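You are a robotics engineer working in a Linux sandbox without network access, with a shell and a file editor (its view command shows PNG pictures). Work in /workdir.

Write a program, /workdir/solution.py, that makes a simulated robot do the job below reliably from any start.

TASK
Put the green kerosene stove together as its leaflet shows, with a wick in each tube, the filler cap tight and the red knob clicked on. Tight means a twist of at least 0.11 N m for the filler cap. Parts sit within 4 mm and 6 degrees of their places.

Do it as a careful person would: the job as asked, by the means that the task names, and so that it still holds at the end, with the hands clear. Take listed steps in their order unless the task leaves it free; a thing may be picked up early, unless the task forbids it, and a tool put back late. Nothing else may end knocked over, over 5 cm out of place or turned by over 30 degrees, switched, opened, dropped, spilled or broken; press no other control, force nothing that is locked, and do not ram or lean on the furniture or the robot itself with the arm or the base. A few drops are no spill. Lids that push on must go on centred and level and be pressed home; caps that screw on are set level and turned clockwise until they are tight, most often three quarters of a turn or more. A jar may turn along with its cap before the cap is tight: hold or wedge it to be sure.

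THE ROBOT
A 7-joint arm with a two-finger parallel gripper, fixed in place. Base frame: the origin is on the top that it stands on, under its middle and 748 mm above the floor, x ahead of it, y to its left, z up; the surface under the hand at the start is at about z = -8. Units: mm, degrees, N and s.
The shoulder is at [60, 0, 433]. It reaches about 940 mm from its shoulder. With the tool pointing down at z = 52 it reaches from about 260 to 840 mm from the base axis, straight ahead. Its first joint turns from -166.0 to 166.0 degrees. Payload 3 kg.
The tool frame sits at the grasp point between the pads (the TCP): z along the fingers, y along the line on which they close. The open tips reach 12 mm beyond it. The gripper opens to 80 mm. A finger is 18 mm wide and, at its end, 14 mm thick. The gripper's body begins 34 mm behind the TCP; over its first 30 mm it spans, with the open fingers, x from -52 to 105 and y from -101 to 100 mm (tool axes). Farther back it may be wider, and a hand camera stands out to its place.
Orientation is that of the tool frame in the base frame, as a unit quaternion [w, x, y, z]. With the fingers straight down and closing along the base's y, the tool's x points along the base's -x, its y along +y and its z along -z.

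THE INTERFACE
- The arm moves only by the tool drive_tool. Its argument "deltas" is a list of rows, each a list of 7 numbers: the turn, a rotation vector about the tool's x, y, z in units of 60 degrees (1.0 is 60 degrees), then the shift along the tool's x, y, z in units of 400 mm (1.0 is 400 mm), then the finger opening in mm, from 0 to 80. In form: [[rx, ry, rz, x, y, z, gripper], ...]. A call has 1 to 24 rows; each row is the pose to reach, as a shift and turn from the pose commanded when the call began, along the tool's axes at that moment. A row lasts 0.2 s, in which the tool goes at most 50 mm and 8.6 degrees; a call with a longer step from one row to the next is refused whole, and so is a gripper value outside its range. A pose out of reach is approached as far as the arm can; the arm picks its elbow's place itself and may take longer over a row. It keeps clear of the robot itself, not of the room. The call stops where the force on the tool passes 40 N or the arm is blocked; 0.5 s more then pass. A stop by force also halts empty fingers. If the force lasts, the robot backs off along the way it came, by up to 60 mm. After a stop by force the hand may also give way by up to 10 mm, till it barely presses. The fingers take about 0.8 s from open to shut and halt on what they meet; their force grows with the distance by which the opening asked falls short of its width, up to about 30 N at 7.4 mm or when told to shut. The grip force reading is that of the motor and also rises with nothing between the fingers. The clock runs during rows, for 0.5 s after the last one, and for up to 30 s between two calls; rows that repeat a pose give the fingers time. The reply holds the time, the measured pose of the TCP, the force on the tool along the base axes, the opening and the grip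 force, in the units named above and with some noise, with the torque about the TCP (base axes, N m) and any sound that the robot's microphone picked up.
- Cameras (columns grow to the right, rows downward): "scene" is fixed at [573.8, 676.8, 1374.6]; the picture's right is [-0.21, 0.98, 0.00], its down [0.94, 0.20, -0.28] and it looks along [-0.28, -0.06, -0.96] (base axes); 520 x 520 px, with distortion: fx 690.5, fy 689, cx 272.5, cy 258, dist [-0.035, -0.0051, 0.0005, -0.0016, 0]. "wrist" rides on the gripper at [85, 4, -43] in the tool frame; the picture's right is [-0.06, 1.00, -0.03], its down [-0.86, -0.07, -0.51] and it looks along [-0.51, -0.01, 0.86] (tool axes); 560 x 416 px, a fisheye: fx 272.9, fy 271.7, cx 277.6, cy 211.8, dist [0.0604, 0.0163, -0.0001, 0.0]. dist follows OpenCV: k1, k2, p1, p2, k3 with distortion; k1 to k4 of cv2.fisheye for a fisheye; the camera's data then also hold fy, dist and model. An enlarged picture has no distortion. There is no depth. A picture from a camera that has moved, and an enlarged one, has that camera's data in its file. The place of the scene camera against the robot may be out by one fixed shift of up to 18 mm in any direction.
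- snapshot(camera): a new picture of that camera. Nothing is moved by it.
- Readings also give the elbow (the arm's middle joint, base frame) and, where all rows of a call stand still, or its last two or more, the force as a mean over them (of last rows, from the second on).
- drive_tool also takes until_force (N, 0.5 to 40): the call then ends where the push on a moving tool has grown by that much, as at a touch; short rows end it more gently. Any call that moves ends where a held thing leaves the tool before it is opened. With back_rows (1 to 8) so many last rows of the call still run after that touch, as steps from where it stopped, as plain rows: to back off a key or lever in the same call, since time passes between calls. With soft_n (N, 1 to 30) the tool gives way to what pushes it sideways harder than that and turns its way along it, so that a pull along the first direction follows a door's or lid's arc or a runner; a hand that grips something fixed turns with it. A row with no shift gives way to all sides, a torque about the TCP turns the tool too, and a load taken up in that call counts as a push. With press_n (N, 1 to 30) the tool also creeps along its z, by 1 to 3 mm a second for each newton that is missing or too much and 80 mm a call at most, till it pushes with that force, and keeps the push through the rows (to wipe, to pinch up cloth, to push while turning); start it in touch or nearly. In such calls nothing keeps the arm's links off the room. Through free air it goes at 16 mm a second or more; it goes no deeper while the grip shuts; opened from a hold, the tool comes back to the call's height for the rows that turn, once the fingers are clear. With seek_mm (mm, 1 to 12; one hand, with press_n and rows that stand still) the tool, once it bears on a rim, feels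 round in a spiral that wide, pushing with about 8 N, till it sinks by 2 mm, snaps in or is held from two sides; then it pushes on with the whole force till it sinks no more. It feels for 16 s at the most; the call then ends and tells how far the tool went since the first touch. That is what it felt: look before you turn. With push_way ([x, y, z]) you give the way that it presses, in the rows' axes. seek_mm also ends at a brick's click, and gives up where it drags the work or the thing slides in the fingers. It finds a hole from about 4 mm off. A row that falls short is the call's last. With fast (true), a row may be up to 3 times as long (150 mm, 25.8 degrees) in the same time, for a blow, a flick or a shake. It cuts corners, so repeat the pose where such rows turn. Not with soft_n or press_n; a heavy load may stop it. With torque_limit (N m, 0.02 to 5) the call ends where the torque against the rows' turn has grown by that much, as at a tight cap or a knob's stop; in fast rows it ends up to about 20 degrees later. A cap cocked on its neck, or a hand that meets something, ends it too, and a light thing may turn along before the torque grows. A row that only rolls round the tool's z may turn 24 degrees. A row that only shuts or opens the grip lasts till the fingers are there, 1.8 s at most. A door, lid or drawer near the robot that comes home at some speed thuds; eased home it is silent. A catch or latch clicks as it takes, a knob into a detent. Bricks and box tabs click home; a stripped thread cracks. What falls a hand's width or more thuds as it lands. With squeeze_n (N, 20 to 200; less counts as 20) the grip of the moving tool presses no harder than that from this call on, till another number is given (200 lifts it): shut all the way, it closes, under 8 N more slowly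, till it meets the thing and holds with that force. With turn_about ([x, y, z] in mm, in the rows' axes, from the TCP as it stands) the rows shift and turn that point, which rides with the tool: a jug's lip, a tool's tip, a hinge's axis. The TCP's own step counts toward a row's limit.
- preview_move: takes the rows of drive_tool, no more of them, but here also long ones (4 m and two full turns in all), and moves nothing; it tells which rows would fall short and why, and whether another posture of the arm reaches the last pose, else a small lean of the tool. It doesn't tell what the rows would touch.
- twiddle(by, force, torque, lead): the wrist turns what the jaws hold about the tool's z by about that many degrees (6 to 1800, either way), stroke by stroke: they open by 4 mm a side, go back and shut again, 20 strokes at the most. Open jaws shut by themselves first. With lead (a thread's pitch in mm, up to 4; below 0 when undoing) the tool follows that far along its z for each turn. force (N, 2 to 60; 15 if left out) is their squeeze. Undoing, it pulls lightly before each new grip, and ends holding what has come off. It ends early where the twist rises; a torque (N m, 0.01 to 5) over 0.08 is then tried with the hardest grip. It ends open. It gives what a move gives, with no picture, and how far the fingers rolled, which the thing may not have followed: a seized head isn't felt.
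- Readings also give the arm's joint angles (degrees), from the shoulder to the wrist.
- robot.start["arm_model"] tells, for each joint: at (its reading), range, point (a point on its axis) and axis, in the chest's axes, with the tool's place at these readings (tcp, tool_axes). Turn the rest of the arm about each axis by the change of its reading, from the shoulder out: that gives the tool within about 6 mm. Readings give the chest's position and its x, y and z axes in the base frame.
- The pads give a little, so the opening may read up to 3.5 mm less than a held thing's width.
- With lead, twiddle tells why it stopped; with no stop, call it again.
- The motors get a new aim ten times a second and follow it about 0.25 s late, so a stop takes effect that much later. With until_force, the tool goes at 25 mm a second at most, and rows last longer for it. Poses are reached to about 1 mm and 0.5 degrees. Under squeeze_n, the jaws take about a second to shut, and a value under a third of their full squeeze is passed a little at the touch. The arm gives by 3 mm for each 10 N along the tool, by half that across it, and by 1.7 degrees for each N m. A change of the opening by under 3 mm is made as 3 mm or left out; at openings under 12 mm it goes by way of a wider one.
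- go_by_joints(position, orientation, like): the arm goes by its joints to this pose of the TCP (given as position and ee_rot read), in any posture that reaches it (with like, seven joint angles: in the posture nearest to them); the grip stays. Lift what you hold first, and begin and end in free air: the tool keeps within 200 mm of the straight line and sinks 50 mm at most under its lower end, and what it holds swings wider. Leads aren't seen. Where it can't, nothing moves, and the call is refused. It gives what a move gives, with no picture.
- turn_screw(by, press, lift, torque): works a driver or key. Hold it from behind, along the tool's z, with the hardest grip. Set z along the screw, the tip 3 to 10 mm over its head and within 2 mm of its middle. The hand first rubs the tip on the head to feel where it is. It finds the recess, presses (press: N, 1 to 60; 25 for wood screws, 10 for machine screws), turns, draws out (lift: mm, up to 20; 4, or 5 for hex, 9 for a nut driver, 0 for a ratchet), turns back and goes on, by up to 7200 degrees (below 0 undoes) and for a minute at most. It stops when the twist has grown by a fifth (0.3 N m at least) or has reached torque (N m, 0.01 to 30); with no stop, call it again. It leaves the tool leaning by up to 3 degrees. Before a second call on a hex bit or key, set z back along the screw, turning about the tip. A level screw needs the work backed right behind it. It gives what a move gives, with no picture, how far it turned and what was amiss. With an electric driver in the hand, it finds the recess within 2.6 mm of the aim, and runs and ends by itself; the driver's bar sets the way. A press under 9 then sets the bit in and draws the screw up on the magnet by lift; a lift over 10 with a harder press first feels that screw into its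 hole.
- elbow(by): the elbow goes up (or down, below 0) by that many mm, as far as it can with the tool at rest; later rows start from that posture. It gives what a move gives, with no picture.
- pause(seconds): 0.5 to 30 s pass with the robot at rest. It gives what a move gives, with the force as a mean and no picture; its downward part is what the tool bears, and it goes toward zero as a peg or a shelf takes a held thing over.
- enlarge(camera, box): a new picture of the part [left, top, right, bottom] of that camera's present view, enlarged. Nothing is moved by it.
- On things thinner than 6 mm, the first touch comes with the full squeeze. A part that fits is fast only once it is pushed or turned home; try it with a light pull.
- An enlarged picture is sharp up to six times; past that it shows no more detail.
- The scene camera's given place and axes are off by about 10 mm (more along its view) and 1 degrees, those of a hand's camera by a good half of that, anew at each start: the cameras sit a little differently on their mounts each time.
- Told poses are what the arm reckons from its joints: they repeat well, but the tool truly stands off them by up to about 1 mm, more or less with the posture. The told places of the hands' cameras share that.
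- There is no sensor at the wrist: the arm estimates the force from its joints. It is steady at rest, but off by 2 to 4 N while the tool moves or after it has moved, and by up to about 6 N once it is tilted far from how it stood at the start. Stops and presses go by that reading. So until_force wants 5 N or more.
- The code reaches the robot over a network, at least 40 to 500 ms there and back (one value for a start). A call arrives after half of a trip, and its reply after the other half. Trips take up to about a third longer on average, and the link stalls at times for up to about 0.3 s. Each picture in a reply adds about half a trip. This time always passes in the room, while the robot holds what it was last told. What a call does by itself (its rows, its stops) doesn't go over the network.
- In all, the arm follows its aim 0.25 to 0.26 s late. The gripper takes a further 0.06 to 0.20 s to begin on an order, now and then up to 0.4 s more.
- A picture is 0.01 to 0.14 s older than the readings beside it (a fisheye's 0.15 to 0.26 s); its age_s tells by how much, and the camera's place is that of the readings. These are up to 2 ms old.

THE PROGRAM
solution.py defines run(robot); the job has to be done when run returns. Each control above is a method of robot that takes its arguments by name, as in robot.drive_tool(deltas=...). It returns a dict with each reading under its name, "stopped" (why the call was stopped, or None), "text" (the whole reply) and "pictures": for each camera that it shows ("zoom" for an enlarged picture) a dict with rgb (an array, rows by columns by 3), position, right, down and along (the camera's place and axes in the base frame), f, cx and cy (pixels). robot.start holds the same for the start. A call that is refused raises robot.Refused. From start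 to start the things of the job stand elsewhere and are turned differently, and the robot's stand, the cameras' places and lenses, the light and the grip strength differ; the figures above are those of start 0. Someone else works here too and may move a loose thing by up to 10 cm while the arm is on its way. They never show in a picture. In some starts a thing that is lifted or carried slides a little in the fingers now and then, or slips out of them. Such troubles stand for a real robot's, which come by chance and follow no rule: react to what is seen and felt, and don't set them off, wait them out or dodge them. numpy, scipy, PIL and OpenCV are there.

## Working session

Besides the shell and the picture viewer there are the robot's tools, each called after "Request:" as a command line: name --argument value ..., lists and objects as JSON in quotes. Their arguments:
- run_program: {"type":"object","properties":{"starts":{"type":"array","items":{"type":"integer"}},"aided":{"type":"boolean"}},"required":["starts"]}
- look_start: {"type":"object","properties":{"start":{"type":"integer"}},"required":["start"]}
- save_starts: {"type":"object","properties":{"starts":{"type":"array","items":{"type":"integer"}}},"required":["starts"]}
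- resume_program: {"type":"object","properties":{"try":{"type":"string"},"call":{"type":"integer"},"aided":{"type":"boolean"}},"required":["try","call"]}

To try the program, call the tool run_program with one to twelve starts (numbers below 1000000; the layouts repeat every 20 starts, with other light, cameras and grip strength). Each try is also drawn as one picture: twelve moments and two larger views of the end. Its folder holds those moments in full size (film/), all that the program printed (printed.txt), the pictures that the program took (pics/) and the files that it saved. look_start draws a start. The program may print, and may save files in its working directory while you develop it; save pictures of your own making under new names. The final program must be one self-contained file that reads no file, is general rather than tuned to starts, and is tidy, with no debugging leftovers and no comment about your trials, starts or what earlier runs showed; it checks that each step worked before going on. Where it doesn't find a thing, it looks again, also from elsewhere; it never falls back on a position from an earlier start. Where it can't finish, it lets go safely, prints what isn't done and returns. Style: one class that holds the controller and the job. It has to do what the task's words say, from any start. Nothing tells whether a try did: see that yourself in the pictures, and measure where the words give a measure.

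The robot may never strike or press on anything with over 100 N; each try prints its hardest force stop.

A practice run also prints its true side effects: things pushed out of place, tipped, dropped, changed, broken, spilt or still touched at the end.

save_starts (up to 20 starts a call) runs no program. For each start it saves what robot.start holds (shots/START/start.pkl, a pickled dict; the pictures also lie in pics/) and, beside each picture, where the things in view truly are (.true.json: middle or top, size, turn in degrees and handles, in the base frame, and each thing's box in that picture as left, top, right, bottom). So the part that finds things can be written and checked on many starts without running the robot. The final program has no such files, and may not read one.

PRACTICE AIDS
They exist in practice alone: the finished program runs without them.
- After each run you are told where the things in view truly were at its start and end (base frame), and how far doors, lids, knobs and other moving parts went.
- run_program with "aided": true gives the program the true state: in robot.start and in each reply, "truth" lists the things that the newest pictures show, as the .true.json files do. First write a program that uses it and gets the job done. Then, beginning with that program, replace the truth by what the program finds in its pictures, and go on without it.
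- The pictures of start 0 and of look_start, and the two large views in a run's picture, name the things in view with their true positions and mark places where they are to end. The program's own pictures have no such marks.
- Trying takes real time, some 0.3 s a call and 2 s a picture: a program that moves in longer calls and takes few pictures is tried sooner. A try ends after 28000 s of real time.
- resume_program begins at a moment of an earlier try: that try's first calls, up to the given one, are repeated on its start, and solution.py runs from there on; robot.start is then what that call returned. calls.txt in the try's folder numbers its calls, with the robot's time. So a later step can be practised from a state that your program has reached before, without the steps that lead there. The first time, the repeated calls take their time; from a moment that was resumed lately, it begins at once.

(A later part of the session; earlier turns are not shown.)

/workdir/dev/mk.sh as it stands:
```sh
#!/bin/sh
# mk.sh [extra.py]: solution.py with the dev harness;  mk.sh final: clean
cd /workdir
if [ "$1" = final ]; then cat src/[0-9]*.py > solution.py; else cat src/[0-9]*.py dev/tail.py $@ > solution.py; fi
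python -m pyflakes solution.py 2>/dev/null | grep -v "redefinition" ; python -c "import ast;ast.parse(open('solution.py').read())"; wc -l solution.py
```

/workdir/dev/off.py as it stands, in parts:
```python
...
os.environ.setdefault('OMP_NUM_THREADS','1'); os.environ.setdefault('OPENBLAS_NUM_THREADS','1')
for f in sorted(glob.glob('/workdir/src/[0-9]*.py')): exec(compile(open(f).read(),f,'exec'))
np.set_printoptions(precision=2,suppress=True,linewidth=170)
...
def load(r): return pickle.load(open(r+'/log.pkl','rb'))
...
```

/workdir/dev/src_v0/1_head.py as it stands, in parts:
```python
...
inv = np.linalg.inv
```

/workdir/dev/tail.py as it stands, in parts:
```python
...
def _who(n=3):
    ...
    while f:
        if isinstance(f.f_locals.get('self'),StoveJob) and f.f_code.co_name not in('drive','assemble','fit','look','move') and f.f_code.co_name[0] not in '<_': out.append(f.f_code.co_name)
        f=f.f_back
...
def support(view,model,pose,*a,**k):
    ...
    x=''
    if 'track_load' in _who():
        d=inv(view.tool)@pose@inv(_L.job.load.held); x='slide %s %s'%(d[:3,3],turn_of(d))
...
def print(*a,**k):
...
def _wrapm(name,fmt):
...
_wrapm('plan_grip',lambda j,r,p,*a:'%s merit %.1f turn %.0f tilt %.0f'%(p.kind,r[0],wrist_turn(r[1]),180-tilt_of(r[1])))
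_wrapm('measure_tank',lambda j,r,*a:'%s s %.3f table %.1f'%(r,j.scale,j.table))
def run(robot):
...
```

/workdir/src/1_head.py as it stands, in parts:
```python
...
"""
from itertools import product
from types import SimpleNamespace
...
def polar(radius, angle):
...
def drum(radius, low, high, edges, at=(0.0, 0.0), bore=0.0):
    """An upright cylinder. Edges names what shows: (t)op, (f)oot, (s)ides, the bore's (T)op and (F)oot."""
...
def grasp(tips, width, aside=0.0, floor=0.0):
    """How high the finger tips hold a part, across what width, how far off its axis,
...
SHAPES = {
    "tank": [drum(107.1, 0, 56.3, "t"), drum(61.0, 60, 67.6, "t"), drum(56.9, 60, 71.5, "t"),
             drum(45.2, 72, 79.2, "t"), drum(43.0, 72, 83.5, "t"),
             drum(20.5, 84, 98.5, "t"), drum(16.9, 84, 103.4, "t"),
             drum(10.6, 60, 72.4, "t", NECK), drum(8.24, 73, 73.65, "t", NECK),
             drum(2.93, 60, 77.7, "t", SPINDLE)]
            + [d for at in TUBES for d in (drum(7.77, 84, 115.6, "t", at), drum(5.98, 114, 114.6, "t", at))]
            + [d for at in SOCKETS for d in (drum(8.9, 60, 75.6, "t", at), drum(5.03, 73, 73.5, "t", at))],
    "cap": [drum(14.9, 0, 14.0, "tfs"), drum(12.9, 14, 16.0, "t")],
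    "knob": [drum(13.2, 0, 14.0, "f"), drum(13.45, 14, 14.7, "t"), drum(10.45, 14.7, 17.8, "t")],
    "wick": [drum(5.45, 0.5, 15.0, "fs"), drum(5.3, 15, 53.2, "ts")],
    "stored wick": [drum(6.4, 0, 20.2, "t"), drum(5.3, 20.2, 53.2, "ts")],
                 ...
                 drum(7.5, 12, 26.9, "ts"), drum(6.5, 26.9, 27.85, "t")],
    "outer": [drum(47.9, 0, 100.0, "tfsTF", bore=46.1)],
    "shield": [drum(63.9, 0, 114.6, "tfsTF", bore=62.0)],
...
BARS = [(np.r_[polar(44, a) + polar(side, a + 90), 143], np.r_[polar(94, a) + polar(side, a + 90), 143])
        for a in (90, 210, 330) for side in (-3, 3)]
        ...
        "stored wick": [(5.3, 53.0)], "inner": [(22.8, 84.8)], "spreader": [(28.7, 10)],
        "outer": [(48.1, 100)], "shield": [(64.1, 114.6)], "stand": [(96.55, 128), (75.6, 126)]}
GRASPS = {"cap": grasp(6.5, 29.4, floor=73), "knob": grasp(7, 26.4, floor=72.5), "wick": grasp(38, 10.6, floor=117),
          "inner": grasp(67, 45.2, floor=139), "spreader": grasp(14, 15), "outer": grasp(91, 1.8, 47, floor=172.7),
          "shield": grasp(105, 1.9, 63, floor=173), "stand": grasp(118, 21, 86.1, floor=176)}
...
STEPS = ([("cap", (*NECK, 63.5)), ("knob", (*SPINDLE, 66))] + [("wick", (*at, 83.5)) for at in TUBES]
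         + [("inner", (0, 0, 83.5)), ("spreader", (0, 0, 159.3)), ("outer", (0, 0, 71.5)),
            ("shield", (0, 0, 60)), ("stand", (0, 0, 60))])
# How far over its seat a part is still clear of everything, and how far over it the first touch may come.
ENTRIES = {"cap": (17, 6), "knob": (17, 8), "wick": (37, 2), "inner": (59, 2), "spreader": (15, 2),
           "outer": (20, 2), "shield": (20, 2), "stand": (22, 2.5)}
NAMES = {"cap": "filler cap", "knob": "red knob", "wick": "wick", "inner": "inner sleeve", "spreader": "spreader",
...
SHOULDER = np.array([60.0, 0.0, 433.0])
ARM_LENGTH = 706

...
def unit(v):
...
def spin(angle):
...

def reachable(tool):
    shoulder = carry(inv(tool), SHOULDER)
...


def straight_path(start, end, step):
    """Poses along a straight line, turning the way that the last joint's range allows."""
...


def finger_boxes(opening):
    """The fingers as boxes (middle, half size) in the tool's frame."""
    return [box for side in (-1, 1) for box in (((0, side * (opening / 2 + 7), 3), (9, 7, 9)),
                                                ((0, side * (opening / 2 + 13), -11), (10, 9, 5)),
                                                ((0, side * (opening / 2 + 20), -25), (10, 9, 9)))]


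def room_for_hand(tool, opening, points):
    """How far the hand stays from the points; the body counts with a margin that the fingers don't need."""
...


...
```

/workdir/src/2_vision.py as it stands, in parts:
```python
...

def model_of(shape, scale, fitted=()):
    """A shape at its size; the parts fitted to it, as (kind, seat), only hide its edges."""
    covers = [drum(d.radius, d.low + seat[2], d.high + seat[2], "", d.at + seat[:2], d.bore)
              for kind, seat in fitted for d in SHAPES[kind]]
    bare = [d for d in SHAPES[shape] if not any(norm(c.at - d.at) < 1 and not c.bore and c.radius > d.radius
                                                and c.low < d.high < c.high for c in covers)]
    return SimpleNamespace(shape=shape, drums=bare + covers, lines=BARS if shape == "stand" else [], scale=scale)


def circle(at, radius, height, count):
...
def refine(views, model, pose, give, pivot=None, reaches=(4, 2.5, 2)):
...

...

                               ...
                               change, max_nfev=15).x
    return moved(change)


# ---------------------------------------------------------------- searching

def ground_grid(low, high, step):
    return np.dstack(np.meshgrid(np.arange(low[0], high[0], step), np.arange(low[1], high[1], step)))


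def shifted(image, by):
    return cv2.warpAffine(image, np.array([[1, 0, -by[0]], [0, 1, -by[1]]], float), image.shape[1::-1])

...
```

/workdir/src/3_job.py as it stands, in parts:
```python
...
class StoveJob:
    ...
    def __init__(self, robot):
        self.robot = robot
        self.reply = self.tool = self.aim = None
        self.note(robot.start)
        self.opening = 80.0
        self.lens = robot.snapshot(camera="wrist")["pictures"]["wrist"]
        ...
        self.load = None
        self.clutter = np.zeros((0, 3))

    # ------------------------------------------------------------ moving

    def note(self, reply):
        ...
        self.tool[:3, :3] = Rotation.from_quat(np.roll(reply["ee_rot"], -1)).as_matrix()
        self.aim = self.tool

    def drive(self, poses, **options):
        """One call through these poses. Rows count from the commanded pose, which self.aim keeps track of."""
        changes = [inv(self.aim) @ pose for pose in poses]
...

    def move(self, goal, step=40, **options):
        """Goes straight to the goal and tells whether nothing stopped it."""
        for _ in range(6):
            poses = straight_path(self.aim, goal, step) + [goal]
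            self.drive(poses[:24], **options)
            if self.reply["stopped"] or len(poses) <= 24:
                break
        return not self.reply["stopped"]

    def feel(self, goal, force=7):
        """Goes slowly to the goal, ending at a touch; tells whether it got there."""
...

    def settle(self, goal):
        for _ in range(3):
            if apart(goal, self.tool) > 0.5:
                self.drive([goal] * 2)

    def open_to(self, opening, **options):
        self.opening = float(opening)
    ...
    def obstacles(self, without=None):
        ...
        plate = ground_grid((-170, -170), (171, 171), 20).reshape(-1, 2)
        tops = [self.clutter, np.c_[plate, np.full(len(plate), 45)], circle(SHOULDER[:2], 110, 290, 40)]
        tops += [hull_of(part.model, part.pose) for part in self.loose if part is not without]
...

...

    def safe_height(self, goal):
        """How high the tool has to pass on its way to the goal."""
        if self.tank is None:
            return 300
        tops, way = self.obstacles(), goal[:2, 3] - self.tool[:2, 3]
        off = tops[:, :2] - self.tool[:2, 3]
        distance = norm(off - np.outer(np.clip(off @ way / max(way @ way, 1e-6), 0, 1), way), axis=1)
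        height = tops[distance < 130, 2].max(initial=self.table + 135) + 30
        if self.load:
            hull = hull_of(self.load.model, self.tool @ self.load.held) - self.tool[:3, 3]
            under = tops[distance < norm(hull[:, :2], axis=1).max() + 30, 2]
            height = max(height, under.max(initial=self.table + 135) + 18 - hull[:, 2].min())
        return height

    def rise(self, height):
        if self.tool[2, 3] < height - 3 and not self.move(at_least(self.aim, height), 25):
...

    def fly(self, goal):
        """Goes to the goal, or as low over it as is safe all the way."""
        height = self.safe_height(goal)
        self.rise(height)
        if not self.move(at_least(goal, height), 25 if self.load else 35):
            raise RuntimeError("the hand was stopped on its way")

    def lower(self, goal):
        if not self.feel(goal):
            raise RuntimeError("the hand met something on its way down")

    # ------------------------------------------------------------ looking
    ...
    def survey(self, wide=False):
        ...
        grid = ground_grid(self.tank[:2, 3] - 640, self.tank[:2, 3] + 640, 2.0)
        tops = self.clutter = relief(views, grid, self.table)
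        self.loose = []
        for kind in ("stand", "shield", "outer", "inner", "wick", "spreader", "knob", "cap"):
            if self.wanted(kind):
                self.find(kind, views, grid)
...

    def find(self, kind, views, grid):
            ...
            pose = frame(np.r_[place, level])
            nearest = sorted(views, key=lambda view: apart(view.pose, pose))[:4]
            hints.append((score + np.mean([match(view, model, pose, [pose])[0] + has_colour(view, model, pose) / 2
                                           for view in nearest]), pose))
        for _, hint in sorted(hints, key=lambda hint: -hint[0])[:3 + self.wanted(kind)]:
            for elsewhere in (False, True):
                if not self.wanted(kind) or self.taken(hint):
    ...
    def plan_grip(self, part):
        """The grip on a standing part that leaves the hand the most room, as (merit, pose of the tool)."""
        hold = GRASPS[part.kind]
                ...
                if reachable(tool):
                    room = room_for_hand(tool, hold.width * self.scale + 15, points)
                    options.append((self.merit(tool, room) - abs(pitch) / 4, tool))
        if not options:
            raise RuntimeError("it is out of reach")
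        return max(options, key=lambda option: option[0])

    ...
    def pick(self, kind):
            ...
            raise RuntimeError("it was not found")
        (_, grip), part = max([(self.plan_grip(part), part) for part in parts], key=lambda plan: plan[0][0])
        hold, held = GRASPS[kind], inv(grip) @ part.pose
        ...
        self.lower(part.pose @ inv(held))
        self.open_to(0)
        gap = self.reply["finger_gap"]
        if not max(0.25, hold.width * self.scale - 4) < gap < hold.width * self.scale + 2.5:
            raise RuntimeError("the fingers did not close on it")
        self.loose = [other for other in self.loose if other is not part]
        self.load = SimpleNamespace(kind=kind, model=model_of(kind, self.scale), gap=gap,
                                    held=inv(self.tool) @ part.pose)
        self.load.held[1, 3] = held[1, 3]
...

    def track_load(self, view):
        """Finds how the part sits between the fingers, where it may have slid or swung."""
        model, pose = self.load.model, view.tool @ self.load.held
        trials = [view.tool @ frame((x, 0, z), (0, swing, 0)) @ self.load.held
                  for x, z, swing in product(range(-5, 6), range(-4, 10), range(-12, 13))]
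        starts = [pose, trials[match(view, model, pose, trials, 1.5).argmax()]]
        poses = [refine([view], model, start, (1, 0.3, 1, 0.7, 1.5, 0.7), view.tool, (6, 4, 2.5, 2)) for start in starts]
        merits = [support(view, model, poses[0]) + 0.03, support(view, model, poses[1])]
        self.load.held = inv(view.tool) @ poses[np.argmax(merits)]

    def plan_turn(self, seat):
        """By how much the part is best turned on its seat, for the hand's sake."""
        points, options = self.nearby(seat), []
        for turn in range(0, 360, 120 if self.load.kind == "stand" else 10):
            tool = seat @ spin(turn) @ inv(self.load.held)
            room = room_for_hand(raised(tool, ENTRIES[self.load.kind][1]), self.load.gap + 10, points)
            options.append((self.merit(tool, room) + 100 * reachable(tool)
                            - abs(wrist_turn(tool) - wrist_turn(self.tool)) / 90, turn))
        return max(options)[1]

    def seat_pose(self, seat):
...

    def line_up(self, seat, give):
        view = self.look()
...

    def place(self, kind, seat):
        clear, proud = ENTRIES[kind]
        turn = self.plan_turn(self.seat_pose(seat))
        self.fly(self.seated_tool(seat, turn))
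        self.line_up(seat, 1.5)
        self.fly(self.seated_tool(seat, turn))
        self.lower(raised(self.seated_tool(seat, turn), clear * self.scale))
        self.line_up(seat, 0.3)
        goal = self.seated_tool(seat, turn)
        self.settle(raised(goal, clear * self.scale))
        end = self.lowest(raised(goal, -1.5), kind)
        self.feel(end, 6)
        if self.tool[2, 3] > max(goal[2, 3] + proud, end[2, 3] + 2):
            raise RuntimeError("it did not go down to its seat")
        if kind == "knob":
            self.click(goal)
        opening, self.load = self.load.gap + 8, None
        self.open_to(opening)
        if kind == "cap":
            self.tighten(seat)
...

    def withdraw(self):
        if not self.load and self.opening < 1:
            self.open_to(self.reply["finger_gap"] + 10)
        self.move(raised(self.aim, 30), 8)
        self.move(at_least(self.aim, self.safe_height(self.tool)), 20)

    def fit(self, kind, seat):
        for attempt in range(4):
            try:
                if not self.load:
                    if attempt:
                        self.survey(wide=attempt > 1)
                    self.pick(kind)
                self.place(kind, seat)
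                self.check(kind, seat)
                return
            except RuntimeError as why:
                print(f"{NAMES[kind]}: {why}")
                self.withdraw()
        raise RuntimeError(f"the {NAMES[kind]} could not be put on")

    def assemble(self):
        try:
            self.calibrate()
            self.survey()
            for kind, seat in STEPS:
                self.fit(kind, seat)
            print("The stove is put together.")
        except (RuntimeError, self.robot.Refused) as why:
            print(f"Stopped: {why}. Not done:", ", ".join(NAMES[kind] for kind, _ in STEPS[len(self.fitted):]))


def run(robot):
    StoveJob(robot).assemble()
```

View /workdir/v/a.png

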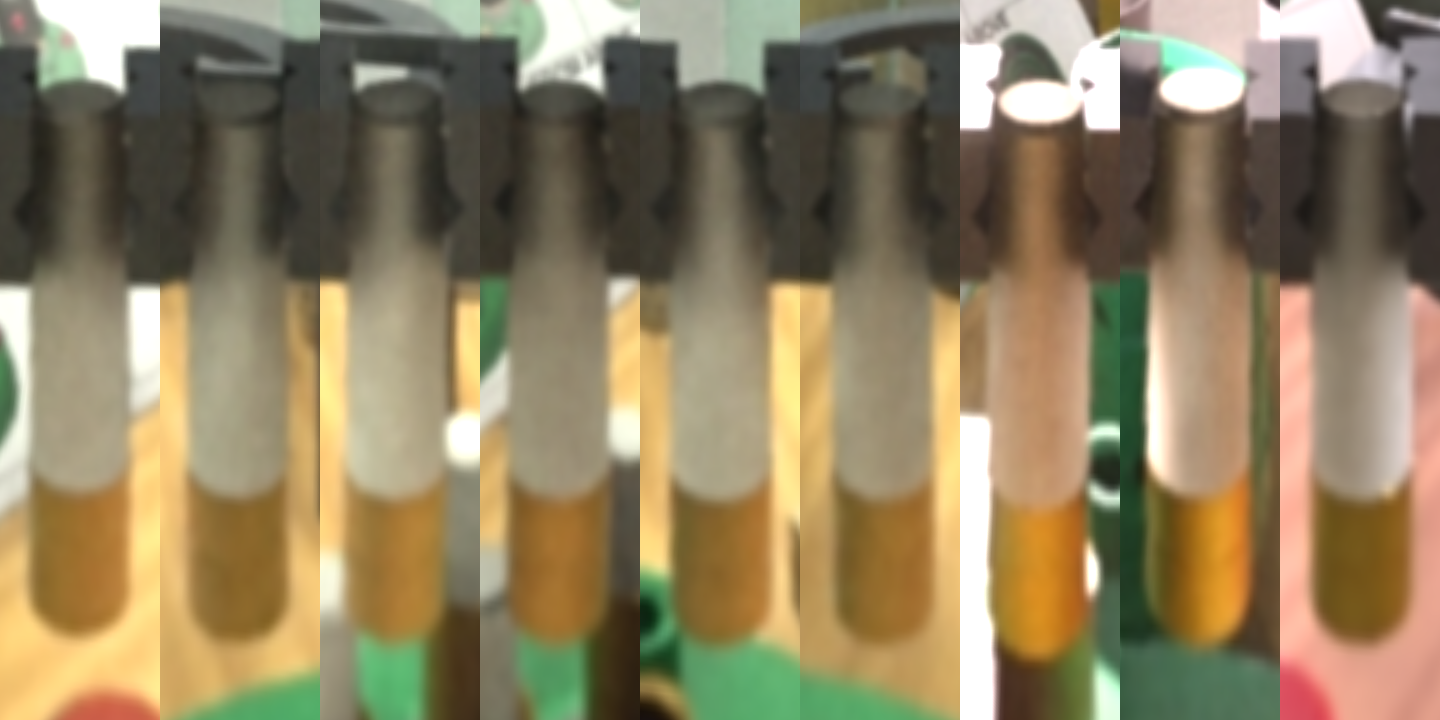

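```bash
cd /workdir && cp -r src dev/src_v1 && cat > dev/ed.py <<'E'
import re
def sub(f,a,b):
    p='/workdir/src/'+{1:'1_head.py',2:'2_vision.py',3:'3_job.py'}[f]; s=open(p).read()
    assert s.count(a)==1,(s.count(a),a); open(p,'w').write(s.replace(a,b))
def fn(f,name,new):
    """replace a function/method by new text (may hold several defs, or be empty)"""
    p='/workdir/src/'+{1:'1_head.py',2:'2_vision.py',3:'3_job.py'}[f]; s=open(p).read(); import ast
    n=[n for top in ast.parse(s).body for n in ([top]+(top.body if isinstance(top,ast.ClassDef) else [])) if isinstance(n,ast.FunctionDef) and n.name==name]; assert len(n)==1,name
    n=n[0]; L=s.split('\n'); a=min([n.lineno]+[d.lineno for d in n.decorator_list])-1; b=n.end_lineno
    if not new.strip():
        while b<len(L)-1 and not L[b].strip(): b+=1
    L[a:b]=new.strip('\n').split('\n') if new.strip() else []; open(p,'w').write('\n'.join(L))
E
cat > dev/p1.py <<'E'
from ed import *
sub(1,'(drum(7.77, 84, 115.6, "t", at), drum(5.98','(drum(7.77, 84, 115.6, "t", at, 7), drum(5.98')
sub(1,'(drum(8.9, 60, 75.6, "t", at), drum(5.03','(drum(8.9, 60, 75.6, "t", at, 7), drum(5.03')
sub(1,'"wick": [drum(5.45, 0.5, 15.0, "fs"), drum(5.3, 15, 53.2, "ts")],','"wick": [drum(5.45, 1.6, 16.1, "tfs"), drum(5.3, 16.1, 53, "s"), drum(4.6, 53, 54, "t")],')
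sub(1,'drum(47.9, 0, 100.0, "tfsTF", bore=46.1)','drum(47.2, 0, 100.0, "tfsTF", bore=45.45)')
sub(1,'(48.1, 100)','(47.4, 100)')
sub(1,'grasp(91, 1.8, 47, floor=172.7)','grasp(91, 1.8, 46.3, floor=172.7)')
sub(1,'''# How far over its seat a part is still clear of everything, and how far over it the first touch may come.
ENTRIES = {"cap": (17, 6), "knob": (17, 8), "wick": (37, 2), "inner": (59, 2), "spreader": (15, 2),
           "outer": (20, 2), "shield": (20, 2), "stand": (22, 2.5)}''','''# How far over its seat a part is still clear of everything, and from how far over it the seat guides it.
ENTRIES = {"cap": (17, 6), "knob": (17, 6), "wick": (37, 22), "inner": (59, 18), "spreader": (15, 4),
           "outer": (20, 11), "shield": (20, 10), "stand": (22, 12)}
TIGHT = 0.11''')
fn(1,'reachable','''
def wrist_of(tool):
    """Where the wrist's joints meet, in the tool's frame."""
    return np.r_[88 * unit(carry(inv(tool), SHOULDER)[:2]), -207]


def reachable(tool):
    """Whether the arm gets to this pose and can rise from it."""
    reach = carry(tool, wrist_of(tool)) - SHOULDER
    return ARM_REACH[0] < norm(reach[:2]) and norm(reach) < ARM_REACH[1] and abs(wrist_turn(tool)) < 150
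''')
sub(1,'ARM_LENGTH = 706','ARM_REACH = (218, 706)')
fn(1,'straight_path','''
def path(start, end, step):
    """Poses on an arc round the base, turning the way that the last joint's range allows."""
    places = np.array([(azimuth(p[:3, 3]), norm(p[:2, 3] - SHOULDER[:2]), p[2, 3]) for p in (start, end)])
    change = places[1] - places[0]
    length = norm(change * (np.radians(places[:, 1].max()), 1, 1))
    swing = wrist_turn(end) - wrist_turn(start) + change[0]
    first, last = [turn_of(inv(downward((0, 0, 0), heading_of(p))) @ p) for p in (start, end)]
    count = int(max(length / step, np.hypot(swing, norm(last - first)) / 7.2)) + 1
    poses = []
    for t in np.arange(1, count + 1) / count:
        around, radius, height = places[0] + t * change
        poses.append(downward(np.r_[SHOULDER[:2] + polar(radius, around), height], heading_of(start) + t * swing)
                     @ frame(turn=(1 - t) * first + t * last))
    return poses
''')
fn(1,'finger_boxes','''
def finger_boxes(opening):
    """The fingers as boxes (middle, half size) in the tool's frame."""
    return [box for side in (-1, 1) for box in (((0, side * (opening / 2 + 7), 3), (9, 7, 9)),
                                                ((0, side * (opening / 2 + 12), -11), (10, 9, 5)),
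                                                ((0, side * (opening / 2 + 18), -25), (10, 9, 9)))]
''')
fn(1,'room_for_hand','''
def crowding(tool, opening, points, table):
    """A cost for how near the hand comes to the points or the table; from about 10 on, it touches."""
    local = carry(inv(tool), points)
    body = [((0, 0, -52), (20, 101, 18)), ((0, 0, -90), (28, 101, 20)), ((-36, 0, -78), (16, 16, 32)),
            ((65, 0, -78), (48, 20, 32)), ((0, 0, -195), (50, 50, 85)), (wrist_of(tool) - (0, 0, 33), (55, 55, 90))]
    cost = 0.0
    for boxes, wanted in ((finger_boxes(opening), 8), (body, 25)):
        for middle, half in boxes:
            room = min((np.abs(local - middle) - half).max(1).min(initial=99),
                       carry(tool, middle)[2] - np.abs(tool[2, :3]) @ half - table + 2)
            cost += 4 * max(0, 1 - room / wanted) + 3 * max(0, 2 - room)
    return cost
''')
fn(2,'model_of','''
def model_of(shape, scale, fitted=()):
    """A shape at its size, with the upper edges of the parts fitted to it, given as (kind, seat)."""
    covers = [drum(d.radius, d.low + seat[2], d.high + seat[2], set(d.edges) & set("tT"), d.at + seat[:2], d.bore)
              for kind, seat in fitted for d in SHAPES[kind]]
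    bare = [d for d in SHAPES[shape] if not any(norm(c.at - d.at) < 1 and not c.bore and c.radius > d.radius
                                                and c.low < d.high < c.high for c in covers)]
    return SimpleNamespace(shape=shape, drums=bare + covers, lines=BARS if shape == "stand" else [], scale=scale)
''')
sub(2,'''    return moved(change)

''','''    return moved(change)


def refit(view, model, pose, trials, give, pivot=None):
    """Like refine, with the support; the best of the trial poses is taken instead where it fits clearly better."""
    scores = match(view, model, pose, trials, 1.5) - [apart(trial, pose) / 1000 for trial in trials]
    near, far = [refine([view], model, start, give, pivot, (6, 4, 2.5, 2)) for start in (pose, trials[scores.argmax()])]
    near, far = (near, support(view, model, near)), (far, support(view, model, far))
    return far if far[1] > near[1] + 0.08 else near

''')

# ---- job
sub(3,'''        self.reply = self.tool = self.aim = None
''','''        self.reply = self.tool = self.aim = None
        self.clicked = False
''')
sub(3,'''        self.aim = self.tool

''','''        self.aim = self.tool
        self.clicked |= bool(re.search("heard:.*(snap|click)", reply.get("text", "")))

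''')
sub(1,'from itertools','import re\nfrom itertools')
fn(3,'move','''
    def move(self, goal, step=40, **options):
        """Goes to the goal and tells whether it got there."""
        for _ in range(6):
            poses = path(self.aim, goal, step) + [goal]
            self.drive(poses[:24], **options)
            if self.reply["stopped"] or len(poses) <= 24:
                break
        return not self.reply["stopped"] and apart(goal, self.tool) < 8
''')
fn(3,'feel','''
    def feel(self, goal, step=10):
        """Goes slowly to the goal, ending at a touch that is felt twice; tells whether it got there."""
        touched = None
        while not self.move(goal, step, until_force=6):
            if touched is not None and apart(touched, goal) < apart(self.tool, goal) + 1.5:
                return False
            touched, step = self.tool, min(step, 2.5)
        return True
''')
fn(3,'settle','''
    def settle(self, goal):
        for _ in range(3):
            if norm(goal[:2, 3] - self.tool[:2, 3]) > 0.5:
                self.move(goal, 5)
''')
fn(3,'open_to','''
    def grip(self, squeeze=200):
        """Shuts the fingers and tells how wide they stay."""
        self.opening = 0.0
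        for _ in range(3):
            self.drive([self.aim], squeeze_n=squeeze)
            if not self.reply["stopped"]:
                break
        return self.reply["finger_gap"]

    def release(self):
        self.opening, self.load = min(80.0, self.reply["finger_gap"] + 8), None
        for _ in range(3):
            self.drive([self.aim])
            if not self.reply["stopped"]:
                break
''')
fn(3,'safe_height','''
    def safe_height(self, goal):
        """How high the tool has to pass on its way to the goal."""
        if self.tank is None:
            return 300
        tops = self.obstacles()
        distance = np.min([norm(tops[:, :2] - pose[:2, 3], axis=1) for pose in path(self.tool, goal, 15)], axis=0)
        height = tops[distance < 140, 2].max(initial=self.table + 135) + 30
        if self.load:
            hull = np.vstack([hull_of(self.load.model, tool @ self.load.held) - tool[:3, 3]
                              for tool in (self.tool, goal)])
            under = tops[distance < norm(hull[:, :2], axis=1).max() + 35, 2]
            height = max(height, under.max(initial=self.table + 135) + 18 - hull[:, 2].min())
        return height
''')
fn(3,'fly','''
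    def fly(self, goal):
        """Goes to the goal, or as low over it as is safe all the way, with the elbow up."""
        height = self.safe_height(goal)
        self.rise(height)
        aside = polar(1, azimuth(self.tool[:3, 3]) + 90) @ (self.reply["elbow"] - SHOULDER)[:2]
        if abs(aside) > 70:
            self.note(self.robot.elbow(by=300))
        if not self.move(at_least(goal, height), 25 if self.load else 35):
            raise RuntimeError("the hand was stopped on its way")
''')
sub(3,'''np.c_[plate, np.full(len(plate), 45)], circle(SHOULDER[:2], 110, 290, 40)]''','''np.c_[plate, np.full(len(plate), 45)], circle(SHOULDER[:2], 85, 290, 40)]''')
sub(3,'''        tops = self.clutter = relief(views, grid, self.table)
        self.loose = []
''','''        tops = self.clutter = relief(views, grid, self.table)
        self.loose = []
        self.track_tank(self.inspect(self.stove(), self.tank))
''')
sub(3,'''            nearest = sorted(views, key=lambda view: apart(view.pose, pose))[:4]
            hints.append((score + np.mean([match(view, model, pose, [pose])[0] + has_colour(view, model, pose) / 2
                                           for view in nearest]), pose))
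''','''            nearest = sorted(views, key=lambda view: apart(view.pose, pose))[:4]
            if 150 < norm(place - SHOULDER[:2]) < 920 and not self.taken(pose):
                hints.append((score + np.mean([match(view, model, pose, [pose])[0] + has_colour(view, model, pose) / 2
                                               for view in nearest]), pose))
''')
sub(3,'''                    room = room_for_hand(tool, hold.width * self.scale + 15, points)
                    options.append((self.merit(tool, room) - abs(pitch) / 4, tool))
        if not options:
            raise RuntimeError("it is out of reach")
        return max(options, key=lambda option: option[0])''','''                    options.append((self.strain(tool, hold.width * self.scale + 15, points) + abs(pitch) / 4, tool))
        if not options:
            raise RuntimeError("it is out of reach")
        return min(options, key=lambda option: option[0])''')
sub(3,'as (merit, pose of the tool)','as (cost, pose of the tool)')
fn(3,'merit','''
    def strain(self, tool, opening, points):
        """A cost for how awkward a pose of the hand is, or has proved to be."""
        failed = sum(apart(tool, other) < 60 and norm(turn_of(inv(other) @ tool)) < 35 for other in self.blocked)
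        return crowding(tool, opening, points, self.table) + (wrist_turn(tool) / 90) ** 2 + 6 * failed
''')
sub(3,'''        self.clutter = np.zeros((0, 3))
''','''        self.clutter = np.zeros((0, 3))
        self.blocked = []
''')
sub(3,'(_, grip), part = max([','(_, grip), part = min([')
sub(3,'''        self.open_to(0)
        gap = self.reply["finger_gap"]
''','''        gap = self.grip()
''')
sub(3,'''gap=gap,
                                    held=''','''gap=gap, origin=part,
                                    held=''')
fn(3,'track_load','''
    def track_load(self, view):
        """Finds how the part sits between the fingers, where it may have slid or swung."""
        play = 1 if self.load.kind == "wick" else 5
        trials = [view.tool @ frame((x, 0, z), (0, swing, 0)) @ self.load.held
                  for x, z, swing in product(range(-play, play + 1), range(-4, 10), range(-15, 16))]
        pose, _ = refit(view, self.load.model, view.tool @ self.load.held, trials,
                        (play / 6, 0.3, 1, 0.7, 1.5, 0.7), view.tool)
        self.load.held = inv(view.tool) @ pose
''')
fn(3,'plan_turn','''
    def plan_turn(self, seat):
        """By how much the part is best turned on its seat, for the hand's sake."""
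        points, options = self.nearby(seat), []
        for turn in range(0, 360, 120 if self.load.kind == "stand" else 10):
            tool = seat @ spin(turn) @ inv(self.load.held)
            options.append((self.strain(tool, self.load.gap + 10, points) - 100 * reachable(tool)
                            + abs(wrist_turn(tool) - wrist_turn(self.tool)) / 180, turn))
        return min(options)[1]
''')
fn(3,'place','''
    def place(self, kind, seat):
        """Lowers what the hand holds into its seat and lets it go there."""
        clear, guided = self.scale * np.array(ENTRIES[kind])
        turn = self.plan_turn(self.seat_pose(seat))
        self.fly(self.seated_tool(seat, turn))
        self.line_up(1.5)
        self.fly(self.seated_tool(seat, turn))
        self.lower(raised(self.seated_tool(seat, turn), clear))
        self.line_up(0.3)
        goal = self.seated_tool(seat, turn)
        self.move(raised(goal, clear), 5)
        self.settle(raised(goal, clear))
        self.clicked = False
        if not self.feel(self.lowest(raised(goal, -1), kind), 2.5) and self.tool[2, 3] > goal[2, 3] + guided:
            raise RuntimeError("it did not go down into its seat")
        self.release()
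        self.move(raised(self.aim, 25), 8)
''')
sub(3,'def line_up(self, seat, give):','def line_up(self, give):')
fn(3,'click','''
    def put_back(self):
        """Sets what the hand holds down where it came from."""
        part = self.load.origin
        self.fly(part.pose @ inv(self.load.held))
        self.track_load(self.look())
        self.feel(part.pose @ inv(self.load.held), 4)
        self.release()
        self.loose.append(part)
        self.move(raised(self.aim, 25), 8)

    def press(self, point, forces):
        """Presses on a point with the shut fingers, harder and harder until something clicks."""
        place = point + (0, 0, 12)
        points = self.nearby(frame(place))
        tool = min((downward(place, heading) for heading in range(0, 360, 10)),
                   key=lambda pose: self.strain(pose, 0, points) - 100 * reachable(pose))
        self.fly(tool)
        self.opening = 0.0
        self.lower(raised(tool, 6))
        self.feel(raised(tool, -1), 2)
        for force in forces:
            if not self.clicked:
                self.drive([self.aim] * 8, press_n=force)
        self.move(raised(self.aim, 35), 8)
''')
fn(3,'tighten','''
    def plan_strokes(self, place):
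        """The heading from which the hand can turn clockwise about this place, and by how much."""
        points = self.nearby(frame(place))
        headings = azimuth(place) + 45 + np.arange(140, -121, -10)
        costs = [self.strain(downward(place, heading), 38 * self.scale, points) for heading in headings]
        _, first, count = min((max(costs[first:first + count + 1]) - count / 3, first, count)
                              for count in range(3, 13) for first in range(len(headings) - count))
        return headings[first], 10 * count

    def twist(self):
        """Tries the cap with a short turn. Its twist is the torque that goes when the fingers open."""
        self.grip(24)
        self.drive([self.aim @ spin(angle) for angle in (2, 4, 6)])
        held = self.reply["ft_torque"][2]
        self.release()
        return held - self.reply["ft_torque"][2]

    def tighten(self, seat):
        """Screws the cap down in strokes that leave the hand room, until it is measured to be tight."""
        place = carry(self.seat_pose(seat), (0, 0, 12 + 10 * self.scale))
        heading, stroke = self.plan_strokes(place)
        opening = GRASPS["cap"].width * self.scale + 9
        self.fly(downward(place, heading))
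        self.opening = opening
        self.lower(downward(place + (0, 0, 3), heading))
        for turn in range(0, 1440, stroke):
            self.opening = opening
            self.drive([self.aim])
            if not self.move(downward(place + (0, 0, max(0, 3 - turn / 180)), heading)):
                break
            self.note(self.robot.twiddle(by=stroke, force=20, torque=1.45 * TIGHT, lead=2))
            if "twist" in (self.reply["stopped"] or ""):
                if any(self.twist() > 1.2 * TIGHT for _ in range(6)):
                    return
            elif self.reply["stopped"]:
                break
        raise RuntimeError("it did not get tight")
''')
fn(3,'check','''
    def locate(self, kind, seat):
        """Looks for the part on or over its seat; gives its pose, or None."""
        model = model_of(kind, self.scale)
        view = self.inspect(self.stove(), self.tank)
        view.screens.append((model, self.seat_pose(seat)))
        self.track_tank(view)
        view.screens[-1] = (self.stove(), self.tank)
        trials = [self.seat_pose(seat) @ frame((0, 0, height), (a, b, 0))
                  for height, a, b in product(range(0, ENTRIES[kind][0], 2), *[range(-8, 9, 2)] * 2)]
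        pose, quality = refit(view, model, self.seat_pose(seat), trials, (0.5, 0.5, 1, 1, 1, 0))
        return pose if quality > 0.55 else None

    def is_home(self, pose, seat):
        return pose is not None and apart(pose, self.seat_pose(seat)) < 2.5 and tilt_of(pose) < 4

    def secure(self, kind, seat, pose):
        """Tightens, clicks or nudges a part that is in its seat, and tells whether it is home then."""
        if kind == "cap":
            self.tighten(seat)
        elif kind == "knob":
            self.press(carry(pose, (0, 0, 17.8 * self.scale)), (14, 22, 30, 30))
            if not self.clicked:
                raise RuntimeError("it did not click")
        elif self.is_home(pose, seat):
            return True
        else:
            self.clicked = False
            self.press(max(hull_of(model_of(kind, self.scale), pose), key=lambda point: point[2]), (6,))
        return self.is_home(self.locate(kind, seat), seat)
''')
fn(3,'withdraw','''
    def withdraw(self):
        """Gets the hand up and clear, after a setback or at the end."""
        self.blocked.append(self.tool)
        for _ in range(3):
            try:
                if not self.load and self.opening < 1:
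                    self.release()
                self.move(raised(self.aim, 30), 8)
                return self.rise(self.safe_height(self.tool))
            except RuntimeError as why:
                print(f"While drawing back: {why}")
''')
fn(3,'fit','''
    def fit(self, kind, seat):
        """One step of the leaflet."""
        for attempt in range(6):
            try:
                pose = self.locate(kind, seat) if attempt and not self.load else None
                if pose is None:
                    if not self.load:
                        if attempt:
                            self.survey(wide=attempt > 1)
                        self.pick(kind)
                    self.place(kind, seat)
                    pose = self.locate(kind, seat)
                if pose is None or not self.secure(kind, seat, pose):
                    raise RuntimeError("it does not sit on its seat")
                return self.fitted.append((kind, seat))
            except (RuntimeError, self.robot.Refused) as why:
                print(f"{NAMES[kind]}: {why}")
                self.withdraw()
        raise RuntimeError(f"the {NAMES[kind]} could not be put on")
''')
fn(3,'assemble','''
    def assemble(self):
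        try:
            self.calibrate()
            self.survey()
            for kind, seat in STEPS:
                self.fit(kind, seat)
            print("The stove is put together.")
        except (RuntimeError, self.robot.Refused) as why:
            print(f"Stopped: {why}. Not done:", ", ".join(NAMES[kind] for kind, _ in STEPS[len(self.fitted):]))
            if self.load:
                self.put_back()
        self.withdraw()
''')
E
python dev/p1.py && python - <<'E'
import re
s=open('/workdir/dev/tail.py').read()
s=s.replace("_wrapm('measure_tank'","_wrapm('twist',lambda j,r:'%.2f'%r)\n_wrapm('plan_strokes',lambda j,r,p:'%s cost %s'%(r,np.array([crowding(downward(p,r[0]-k),38*j.scale,j.nearby(frame(p)),j.table) for k in range(0,r[1]+1,10)])))\n_wrapm('plan_turn',lambda j,r,s:'cost %.1f'%crowding(s@spin(r)@inv(j.load.held),j.load.gap+10,j.nearby(s),j.table))\n_wrapm('measure_tank'").replace('merit','cost')
s=s.replace("*ex)\n","*ex,*(['STOP='+str(r['stopped'])[:25]] if name=='twiddle' else []))\n")
open('/workdir/dev/tail.py','w').write(s)
E
dev/mk.sh
```

```text
1181 solution.py
```

Request:
run_program --starts '[24,21,34,30]' --aided true

```text
start 24: the program ran to its end; ended at 778 s after 414 calls; force stops 0; side effects: none; picture: runs/017_start24/film.png
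truly, at the start (base frame, mm): stove tank middle [118.0, 447.0, 48.0], turned 129.0 degrees; stove wick middle [222.0, 583.0, 24.0], turned 50.0 degrees; stove wick middle [195.0, 555.0, 24.0], turned 178.0 degrees; stove wick middle [195.0, 610.0, 24.0], turned -41.0 degrees; stove wick middle [167.0, 582.0, 24.0], turned -174.0 degrees; stove wick middle [167.0, 638.0, 24.0], turned -155.0 degrees; stove wick middle [139.0, 610.0, 24.0], turned -169.0 degrees; inner flame sleeve middle [37.0, 722.0, 33.0], turned 31.0 degrees; outer flame sleeve middle [-132.0, 699.0, 40.0], turned 107.0 degrees; flame spreader middle [421.0, 326.0, 7.0], turned 113.0 degrees; heat shield middle [288.0, 224.0, 47.0], turned 129.0 degrees; pot stand middle [-20.0, 600.0, 60.0], turned 160.0 degrees; filler cap middle [545.0, 226.0, 1.0], turned 22.0 degrees; wick knob middle [289.0, 477.0, 2.0], turned 35.0 degrees; plunger middle [348.0, 85.0, 53.0], turned -177.0 degrees; wick holder middle [181.0, 596.0, 6.0], turned 135.0 degrees
truly, at the end (base frame, mm): stove tank middle [118.0, 447.0, 48.0], turned 128.0 degrees; stove wick middle [98.0, 472.0, 97.0], turned 148.0 degrees; stove wick middle [129.0, 477.0, 97.0], turned 116.0 degrees; stove wick middle [107.0, 417.0, 97.0], turned -22.0 degrees; stove wick middle [150.0, 451.0, 97.0], turned 164.0 degrees; stove wick middle [86.0, 443.0, 97.0], turned -127.0 degrees; stove wick middle [138.0, 422.0, 97.0], turned 168.0 degrees; inner flame sleeve middle [37.0, 722.0, 33.0], turned 31.0 degrees; outer flame sleeve middle [-132.0, 699.0, 40.0], turned 107.0 degrees; flame spreader middle [421.0, 326.0, 7.0], turned 113.0 degrees; heat shield middle [288.0, 224.0, 47.0], turned 129.0 degrees; pot stand middle [-20.0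, 600.0, 60.0], turned 160.0 degrees; filler cap middle [181.0, 496.0, 60.0], turned 98.0 degrees; wick knob middle [43.0, 477.0, 64.0], turned -6.0 degrees; stove leaflet middle [-169.0, 401.0, 122.0], turned 131.0 degrees; wick holder middle [181.0, 596.0, 6.0], turned 135.0 degrees
red knob: it did not go down into its seat
wick: it did not go down into its seat
wick: it did not go down into its seat
wick: it does not sit on its seat
wick: it does not sit on its seat
wick: it does not sit on its seat
wick: it does not sit on its seat
wick: it does not sit on its seat
wick: it does not sit on its seat
Stopped: the wick could not be put on. Not done: wick, inner sleeve, spreader, outer sleeve, heat shield, pot stand

start 21: the program ran to its end; ended at 1061 s after 539 calls; force stops 0; side effects: kero knob on the floor; picture: runs/017_start21/film.png
truly, at the start (base frame, mm): stove tank middle [161.0, 479.0, 57.0], turned 52.0 degrees; stove wick middle [160.0, 705.0, 32.0], turned 44.0 degrees; stove wick middle [132.0, 673.0, 32.0], turned 178.0 degrees; stove wick middle [127.0, 733.0, 32.0], turned -177.0 degrees; stove wick middle [99.0, 700.0, 32.0], turned -159.0 degrees; stove wick middle [94.0, 760.0, 32.0], turned -47.0 degrees; stove wick middle [67.0, 727.0, 32.0], turned 28.0 degrees; inner flame sleeve middle [-26.0, 807.0, 41.0], turned -126.0 degrees; outer flame sleeve middle [-118.0, 710.0, 49.0], turned -145.0 degrees; flame spreader middle [523.0, 295.0, 12.0], turned -131.0 degrees; heat shield middle [-5.0, 604.0, 56.0], turned 144.0 degrees; pot stand middle [312.0, 249.0, 71.0], turned 177.0 degrees; filler cap middle [441.0, 368.0, 6.0], turned 82.0 degrees; wick knob middle [247.0, 648.0, 7.0], turned -161.0 degrees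; stove leaflet middle [-119.0, 430.0, 126.0], turned 138.0 degrees; wick holder middle [113.0, 716.0, 11.0], turned 140.0 degrees
truly, at the end (base frame, mm): stove tank middle [162.0, 479.0, 57.0], turned 52.0 degrees; stove wick middle [160.0, 705.0, 32.0], turned 44.0 degrees; stove wick middle [132.0, 673.0, 32.0], turned 178.0 degrees; stove wick middle [127.0, 733.0, 32.0], turned -177.0 degrees; stove wick middle [99.0, 700.0, 32.0], turned -159.0 degrees; stove wick middle [94.0, 760.0, 32.0], turned -47.0 degrees; stove wick middle [67.0, 727.0, 32.0], turned 28.0 degrees; inner flame sleeve middle [-26.0, 807.0, 41.0], turned -126.0 degrees; outer flame sleeve middle [-118.0, 710.0, 49.0], turned -145.0 degrees; flame spreader middle [523.0, 295.0, 12.0], turned -131.0 degrees; heat shield middle [-5.0, 604.0, 56.0], turned 144.0 degrees; pot stand middle [312.0, 249.0, 71.0], turned 177.0 degrees; filler cap middle [230.0, 425.0, 71.0], turned -26.0 degrees; stove leaflet middle [-119.0, 430.0, 126.0], turned 138.0 degrees; folded t-shirt middle [-421.0, 336.0, 39.0], turned -43.0 degrees; folded t-shirt middle [-417.0, 329.0, 19.0], turned -45.0 degrees
red knob: it slipped out of the fingers
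red knob: the hand was stopped on its way
red knob: the hand was stopped on its way
red knob: the hand was stopped on its way
red knob: the hand was stopped on its way
red knob: the hand was stopped on its way
Stopped: the red knob could not be put on. Not done: red knob, wick, wick, wick, wick, wick, wick, inner sleeve, spreader, outer sleeve, heat shield, pot stand

start 34: the program ran to its end; ended at 794 s after 444 calls; force stops 0; side effects: none; picture: runs/017_start34/film.png
truly, at the start (base frame, mm): stove tank middle [453.0, -123.0, 60.0], turned 70.0 degrees; stove wick middle [669.0, -14.0, 34.0], turned 99.0 degrees; stove wick middle [638.0, 16.0, 34.0], turned 87.0 degrees; stove wick middle [700.0, 17.0, 34.0], turned -6.0 degrees; stove wick middle [669.0, 47.0, 34.0], turned 118.0 degrees; stove wick middle [731.0, 48.0, 34.0], turned 46.0 degrees; stove wick middle [700.0, 78.0, 34.0], turned -47.0 degrees; inner flame sleeve middle [833.0, 134.0, 44.0], turned -53.0 degrees; outer flame sleeve middle [730.0, 191.0, 52.0], turned -71.0 degrees; flame spreader middle [381.0, -406.0, 14.0], turned 61.0 degrees; heat shield middle [576.0, 100.0, 59.0], turned -114.0 degrees; pot stand middle [244.0, -252.0, 74.0], turned 55.0 degrees; filler cap middle [291.0, -83.0, 8.0], turned 53.0 degrees; wick knob middle [436.0, -311.0, 9.0], turned -137.0 degrees; stove leaflet middle [409.0, 236.0, 123.0], turned 57.0 degrees; wick holder middle [684.0, 32.0, 13.0], turned 45.0 degrees
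truly, at the end (base frame, mm): stove tank middle [453.0, -123.0, 60.0], turned 70.0 degrees; stove wick middle [669.0, -14.0, 34.0], turned 99.0 degrees; stove wick middle [638.0, 16.0, 34.0], turned 87.0 degrees; stove wick middle [700.0, 17.0, 34.0], turned -6.0 degrees; stove wick middle [669.0, 47.0, 34.0], turned 118.0 degrees; stove wick middle [731.0, 48.0, 34.0], turned 46.0 degrees; stove wick middle [700.0, 78.0, 34.0], turned -47.0 degrees; inner flame sleeve middle [833.0, 134.0, 44.0], turned -53.0 degrees; outer flame sleeve middle [730.0, 191.0, 52.0], turned -71.0 degrees; flame spreader middle [381.0, -406.0, 14.0], turned 61.0 degrees; heat shield middle [576.0, 100.0, 59.0], turned -114.0 degrees; pot stand middle [244.0, -252.0, 74.0], turned 55.0 degrees; filler cap middle [291.0, -83.0, 8.0], turned 53.0 degrees; wick knob middle [436.0, -311.0, 9.0], turned -137.0 degrees; plunger middle [161.0, -419.0, 64.0], turned 92.0 degrees; barrel lid middle [240.0, -443.0, 10.0], turned 26.0 degrees
filler cap: it was not found
filler cap: it was not found
filler cap: it was not found
filler cap: it was not found
filler cap: it was not found
filler cap: it was not found
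Stopped: the filler cap could not be put on. Not done: filler cap, red knob, wick, wick, wick, wick, wick, wick, inner sleeve, spreader, outer sleeve, heat shield, pot stand

start 30: the program ran to its end; ended at 1182 s after 731 calls; force stops 0; side effects: none; picture: runs/017_start30/film.png
truly, at the start (base frame, mm): stove tank middle [415.0, 298.0, 49.0], turned 99.0 degrees; stove wick middle [562.0, 485.0, 25.0], turned -165.0 degrees; stove wick middle [524.0, 477.0, 25.0], turned -122.0 degrees; stove wick middle [554.0, 523.0, 25.0], turned 91.0 degrees; stove wick middle [516.0, 515.0, 25.0], turned 4.0 degrees; stove wick middle [547.0, 561.0, 25.0], turned -168.0 degrees; stove wick middle [509.0, 553.0, 25.0], turned -88.0 degrees; inner flame sleeve middle [501.0, 633.0, 34.0], turned 25.0 degrees; outer flame sleeve middle [303.0, 662.0, 41.0], turned 31.0 degrees; flame spreader middle [536.0, -49.0, 8.0], turned -42.0 degrees; heat shield middle [335.0, 24.0, 48.0], turned 9.0 degrees; pot stand middle [364.0, 508.0, 61.0], turned 94.0 degrees; filler cap middle [556.0, 129.0, 2.0], turned 19.0 degrees; wick knob middle [558.0, 177.0, 3.0], turned -103.0 degrees; plunger middle [339.0, -121.0, 55.0], turned 98.0 degrees
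truly, at the end (base frame, mm): stove tank middle [415.0, 298.0, 49.0], turned 99.0 degrees; stove wick middle [411.0, 330.0, 98.0], turned 134.0 degrees; stove wick middle [421.0, 267.0, 98.0], turned -142.0 degrees; inner flame sleeve middle [416.0, 298.0, 112.0], turned -56.0 degrees; outer flame sleeve middle [416.0, 298.0, 108.0], turned -38.0 degrees; flame spreader middle [415.0, 298.0, 156.0], turned 9.0 degrees; heat shield middle [335.0, 24.0, 48.0], turned 9.0 degrees; pot stand middle [364.0, 508.0, 61.0], turned 94.0 degrees; filler cap middle [494.0, 311.0, 61.0], turned -164.0 degrees; wick knob middle [364.0, 360.0, 65.0], turned 107.0 degrees; press leaflet middle [167.0, -488.0, 125.0], turned 93.0 degrees; press barrel middle [376.0, -233.0, 45.0], turned 106.0 degrees; plunger middle [339.0, -121.0, 55.0], turned 98.0 degrees; press base middle [422.0, -404.0, 49.0], turned 93.0 degrees; pierced die middle [461.0, -222.0, 3.0], turned 136.0 degrees
filler cap: the tank isn't where it was
red knob: the tank isn't where it was
red knob: the tank isn't where it was
wick: it does not sit on its seat
wick: it does not sit on its seat
heat shield: it was not found
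heat shield: it was not found
heat shield: it was not found
heat shield: it was not found
heat shield: it was not found
heat shield: it was not found
Stopped: the heat shield could not be put on. Not done: heat shield, pot stand
```

```bash
cd /workdir && grep -n "slipped" -B9 -A4 runs/017_start21/dev.txt | cut -c1-330; grep -n "stopped on its way" -B2 runs/017_start21/dev.txt | head -4 | cut -c1-400; grep -h "> twist\|plan_strokes" runs/017*/dev.txt | cut -c1-150
```

```text
181-153 t374 feel<lower<pick  [248.1 648.6  58.4] h-150 F [-1.7  0.9  2.2] Mz 0.03 g 41.8 0.0 el518,-98 j48,62,29,-113
182-   #38 confirm<pick knob 0.95 [247.3 648.8  -1.2] tilt 0.0  err [0.3 0.8 0.8] tilt 0 
183-155 t377 feel<lower<pick  [247.6 648.1  17.7] h-150 F [-1.   1.6  2.3] Mz -0.08 g 41.8 0.0 el488,-94 j50,67,27,-113
184-156 t378 grip<pick  [247.7 648.3  17.9] h-150 F [-1.6  0.3  2.1] Mz -0.1 g 25.8 37.7 el487,-94 j50,67,27,-113
185-157 t380 pick  [248.  648.5  47.5] h-150 F [-1.8  2.1  0.3] Mz -0.06 g 25.8 38.4 el509,-97 j49,63,28,-113
186-  > plan_turn cost 3.2
187-158 t382 rise<fly<place  [248.1 648.6 171. ] h-150 F [-1.1  0.9  1.6] Mz -0.1 g 25.8 38.2 el589,-99 j44,49,34,-116
188-159 t383 fly<place elbow [247.9 648.9 171.1] h-150 F [-0.6  1.1 -0.1] Mz -0.07 g 25.8 38.1 el605,-58 j56,44,20,-124 out of reach, approached as far as the arm can: row 1
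189-160 t385 fly<place  [220.8 620.  171. ] h172 F [-1.   2.3  1.4] Mz -0.15 g 0.0 25.4 el633,-39 j62,38,14,-88 heard: thud stopped in row 6: the held thing left the tool; the commanded pose is now the measured one
190:!! red knob: it slipped out of the fingers
191-161 t386 release<withdraw  [220.7 620.  171. ] h172 F [-1.3  2.1  2. ] Mz -0.15 g 8.2 0.0 el633,-39 j62,38,14,-88 heard: thud, thud, thud, thud
192-162 t387 withdraw  [220.2 620.1 201. ] h172 F [-0.4 -0.3  0.3] Mz -0.06 g 8.2 0.0 el648,-38 j62,35,15,-88
193-163 t390 fly<inspect<locate  [210.6 468.5 305.4] h172 F [-0.3  3.1  2. ] Mz -0.14 g 8.2 0.0 el747,-3 j52,1,20,-99
194-   #39 track_tank<locate tank 0.85 [161.6 479.3  -1.2] tilt 0.0 yaw 52.0 err [-0.4  0.3  0.5] tilt 0 yaw -0.0 
267-217 t493 fly<inspect<find  [-333.6  294.8  284.5] h174 F [0.  2.7 0.2] Mz -0.01 g 8.2 0.1 el583,-269 j58,62,90,14 out of reach, approached as far as the arm can: row 22 (row 22: the arm would meet the robot's body; short by 9.0 mm and 1.0 degrees)
268-218 t495 fly<inspect<find  [-341.4  275.7  284.9] h176 F [-1.   1.5  0.2] Mz -0.06 g 8.2 0.2 el435,-303 j63,92,98,19 out of reach, approached as far as the arm can: row 1 (row 1: the arm would meet the robot's body; short by 10.0 mm and 1.0 degrees)
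269:!! red knob: the hand was stopped on its way
--
  > plan_strokes (np.float64(173.15075315045215), 40) cost [6.7 4.8 4.3 9.5 9.5]
  > twist 0.31
  > plan_strokes (np.float64(61.37312692346683), 40) cost [2.7 1.6 1.2 1.3 2.1]
  > twist 0.18
  > plan_strokes (np.float64(200.58294070620786), 30) cost [1.6 1.2 1.4 2.1]
  > twist 0.14
```

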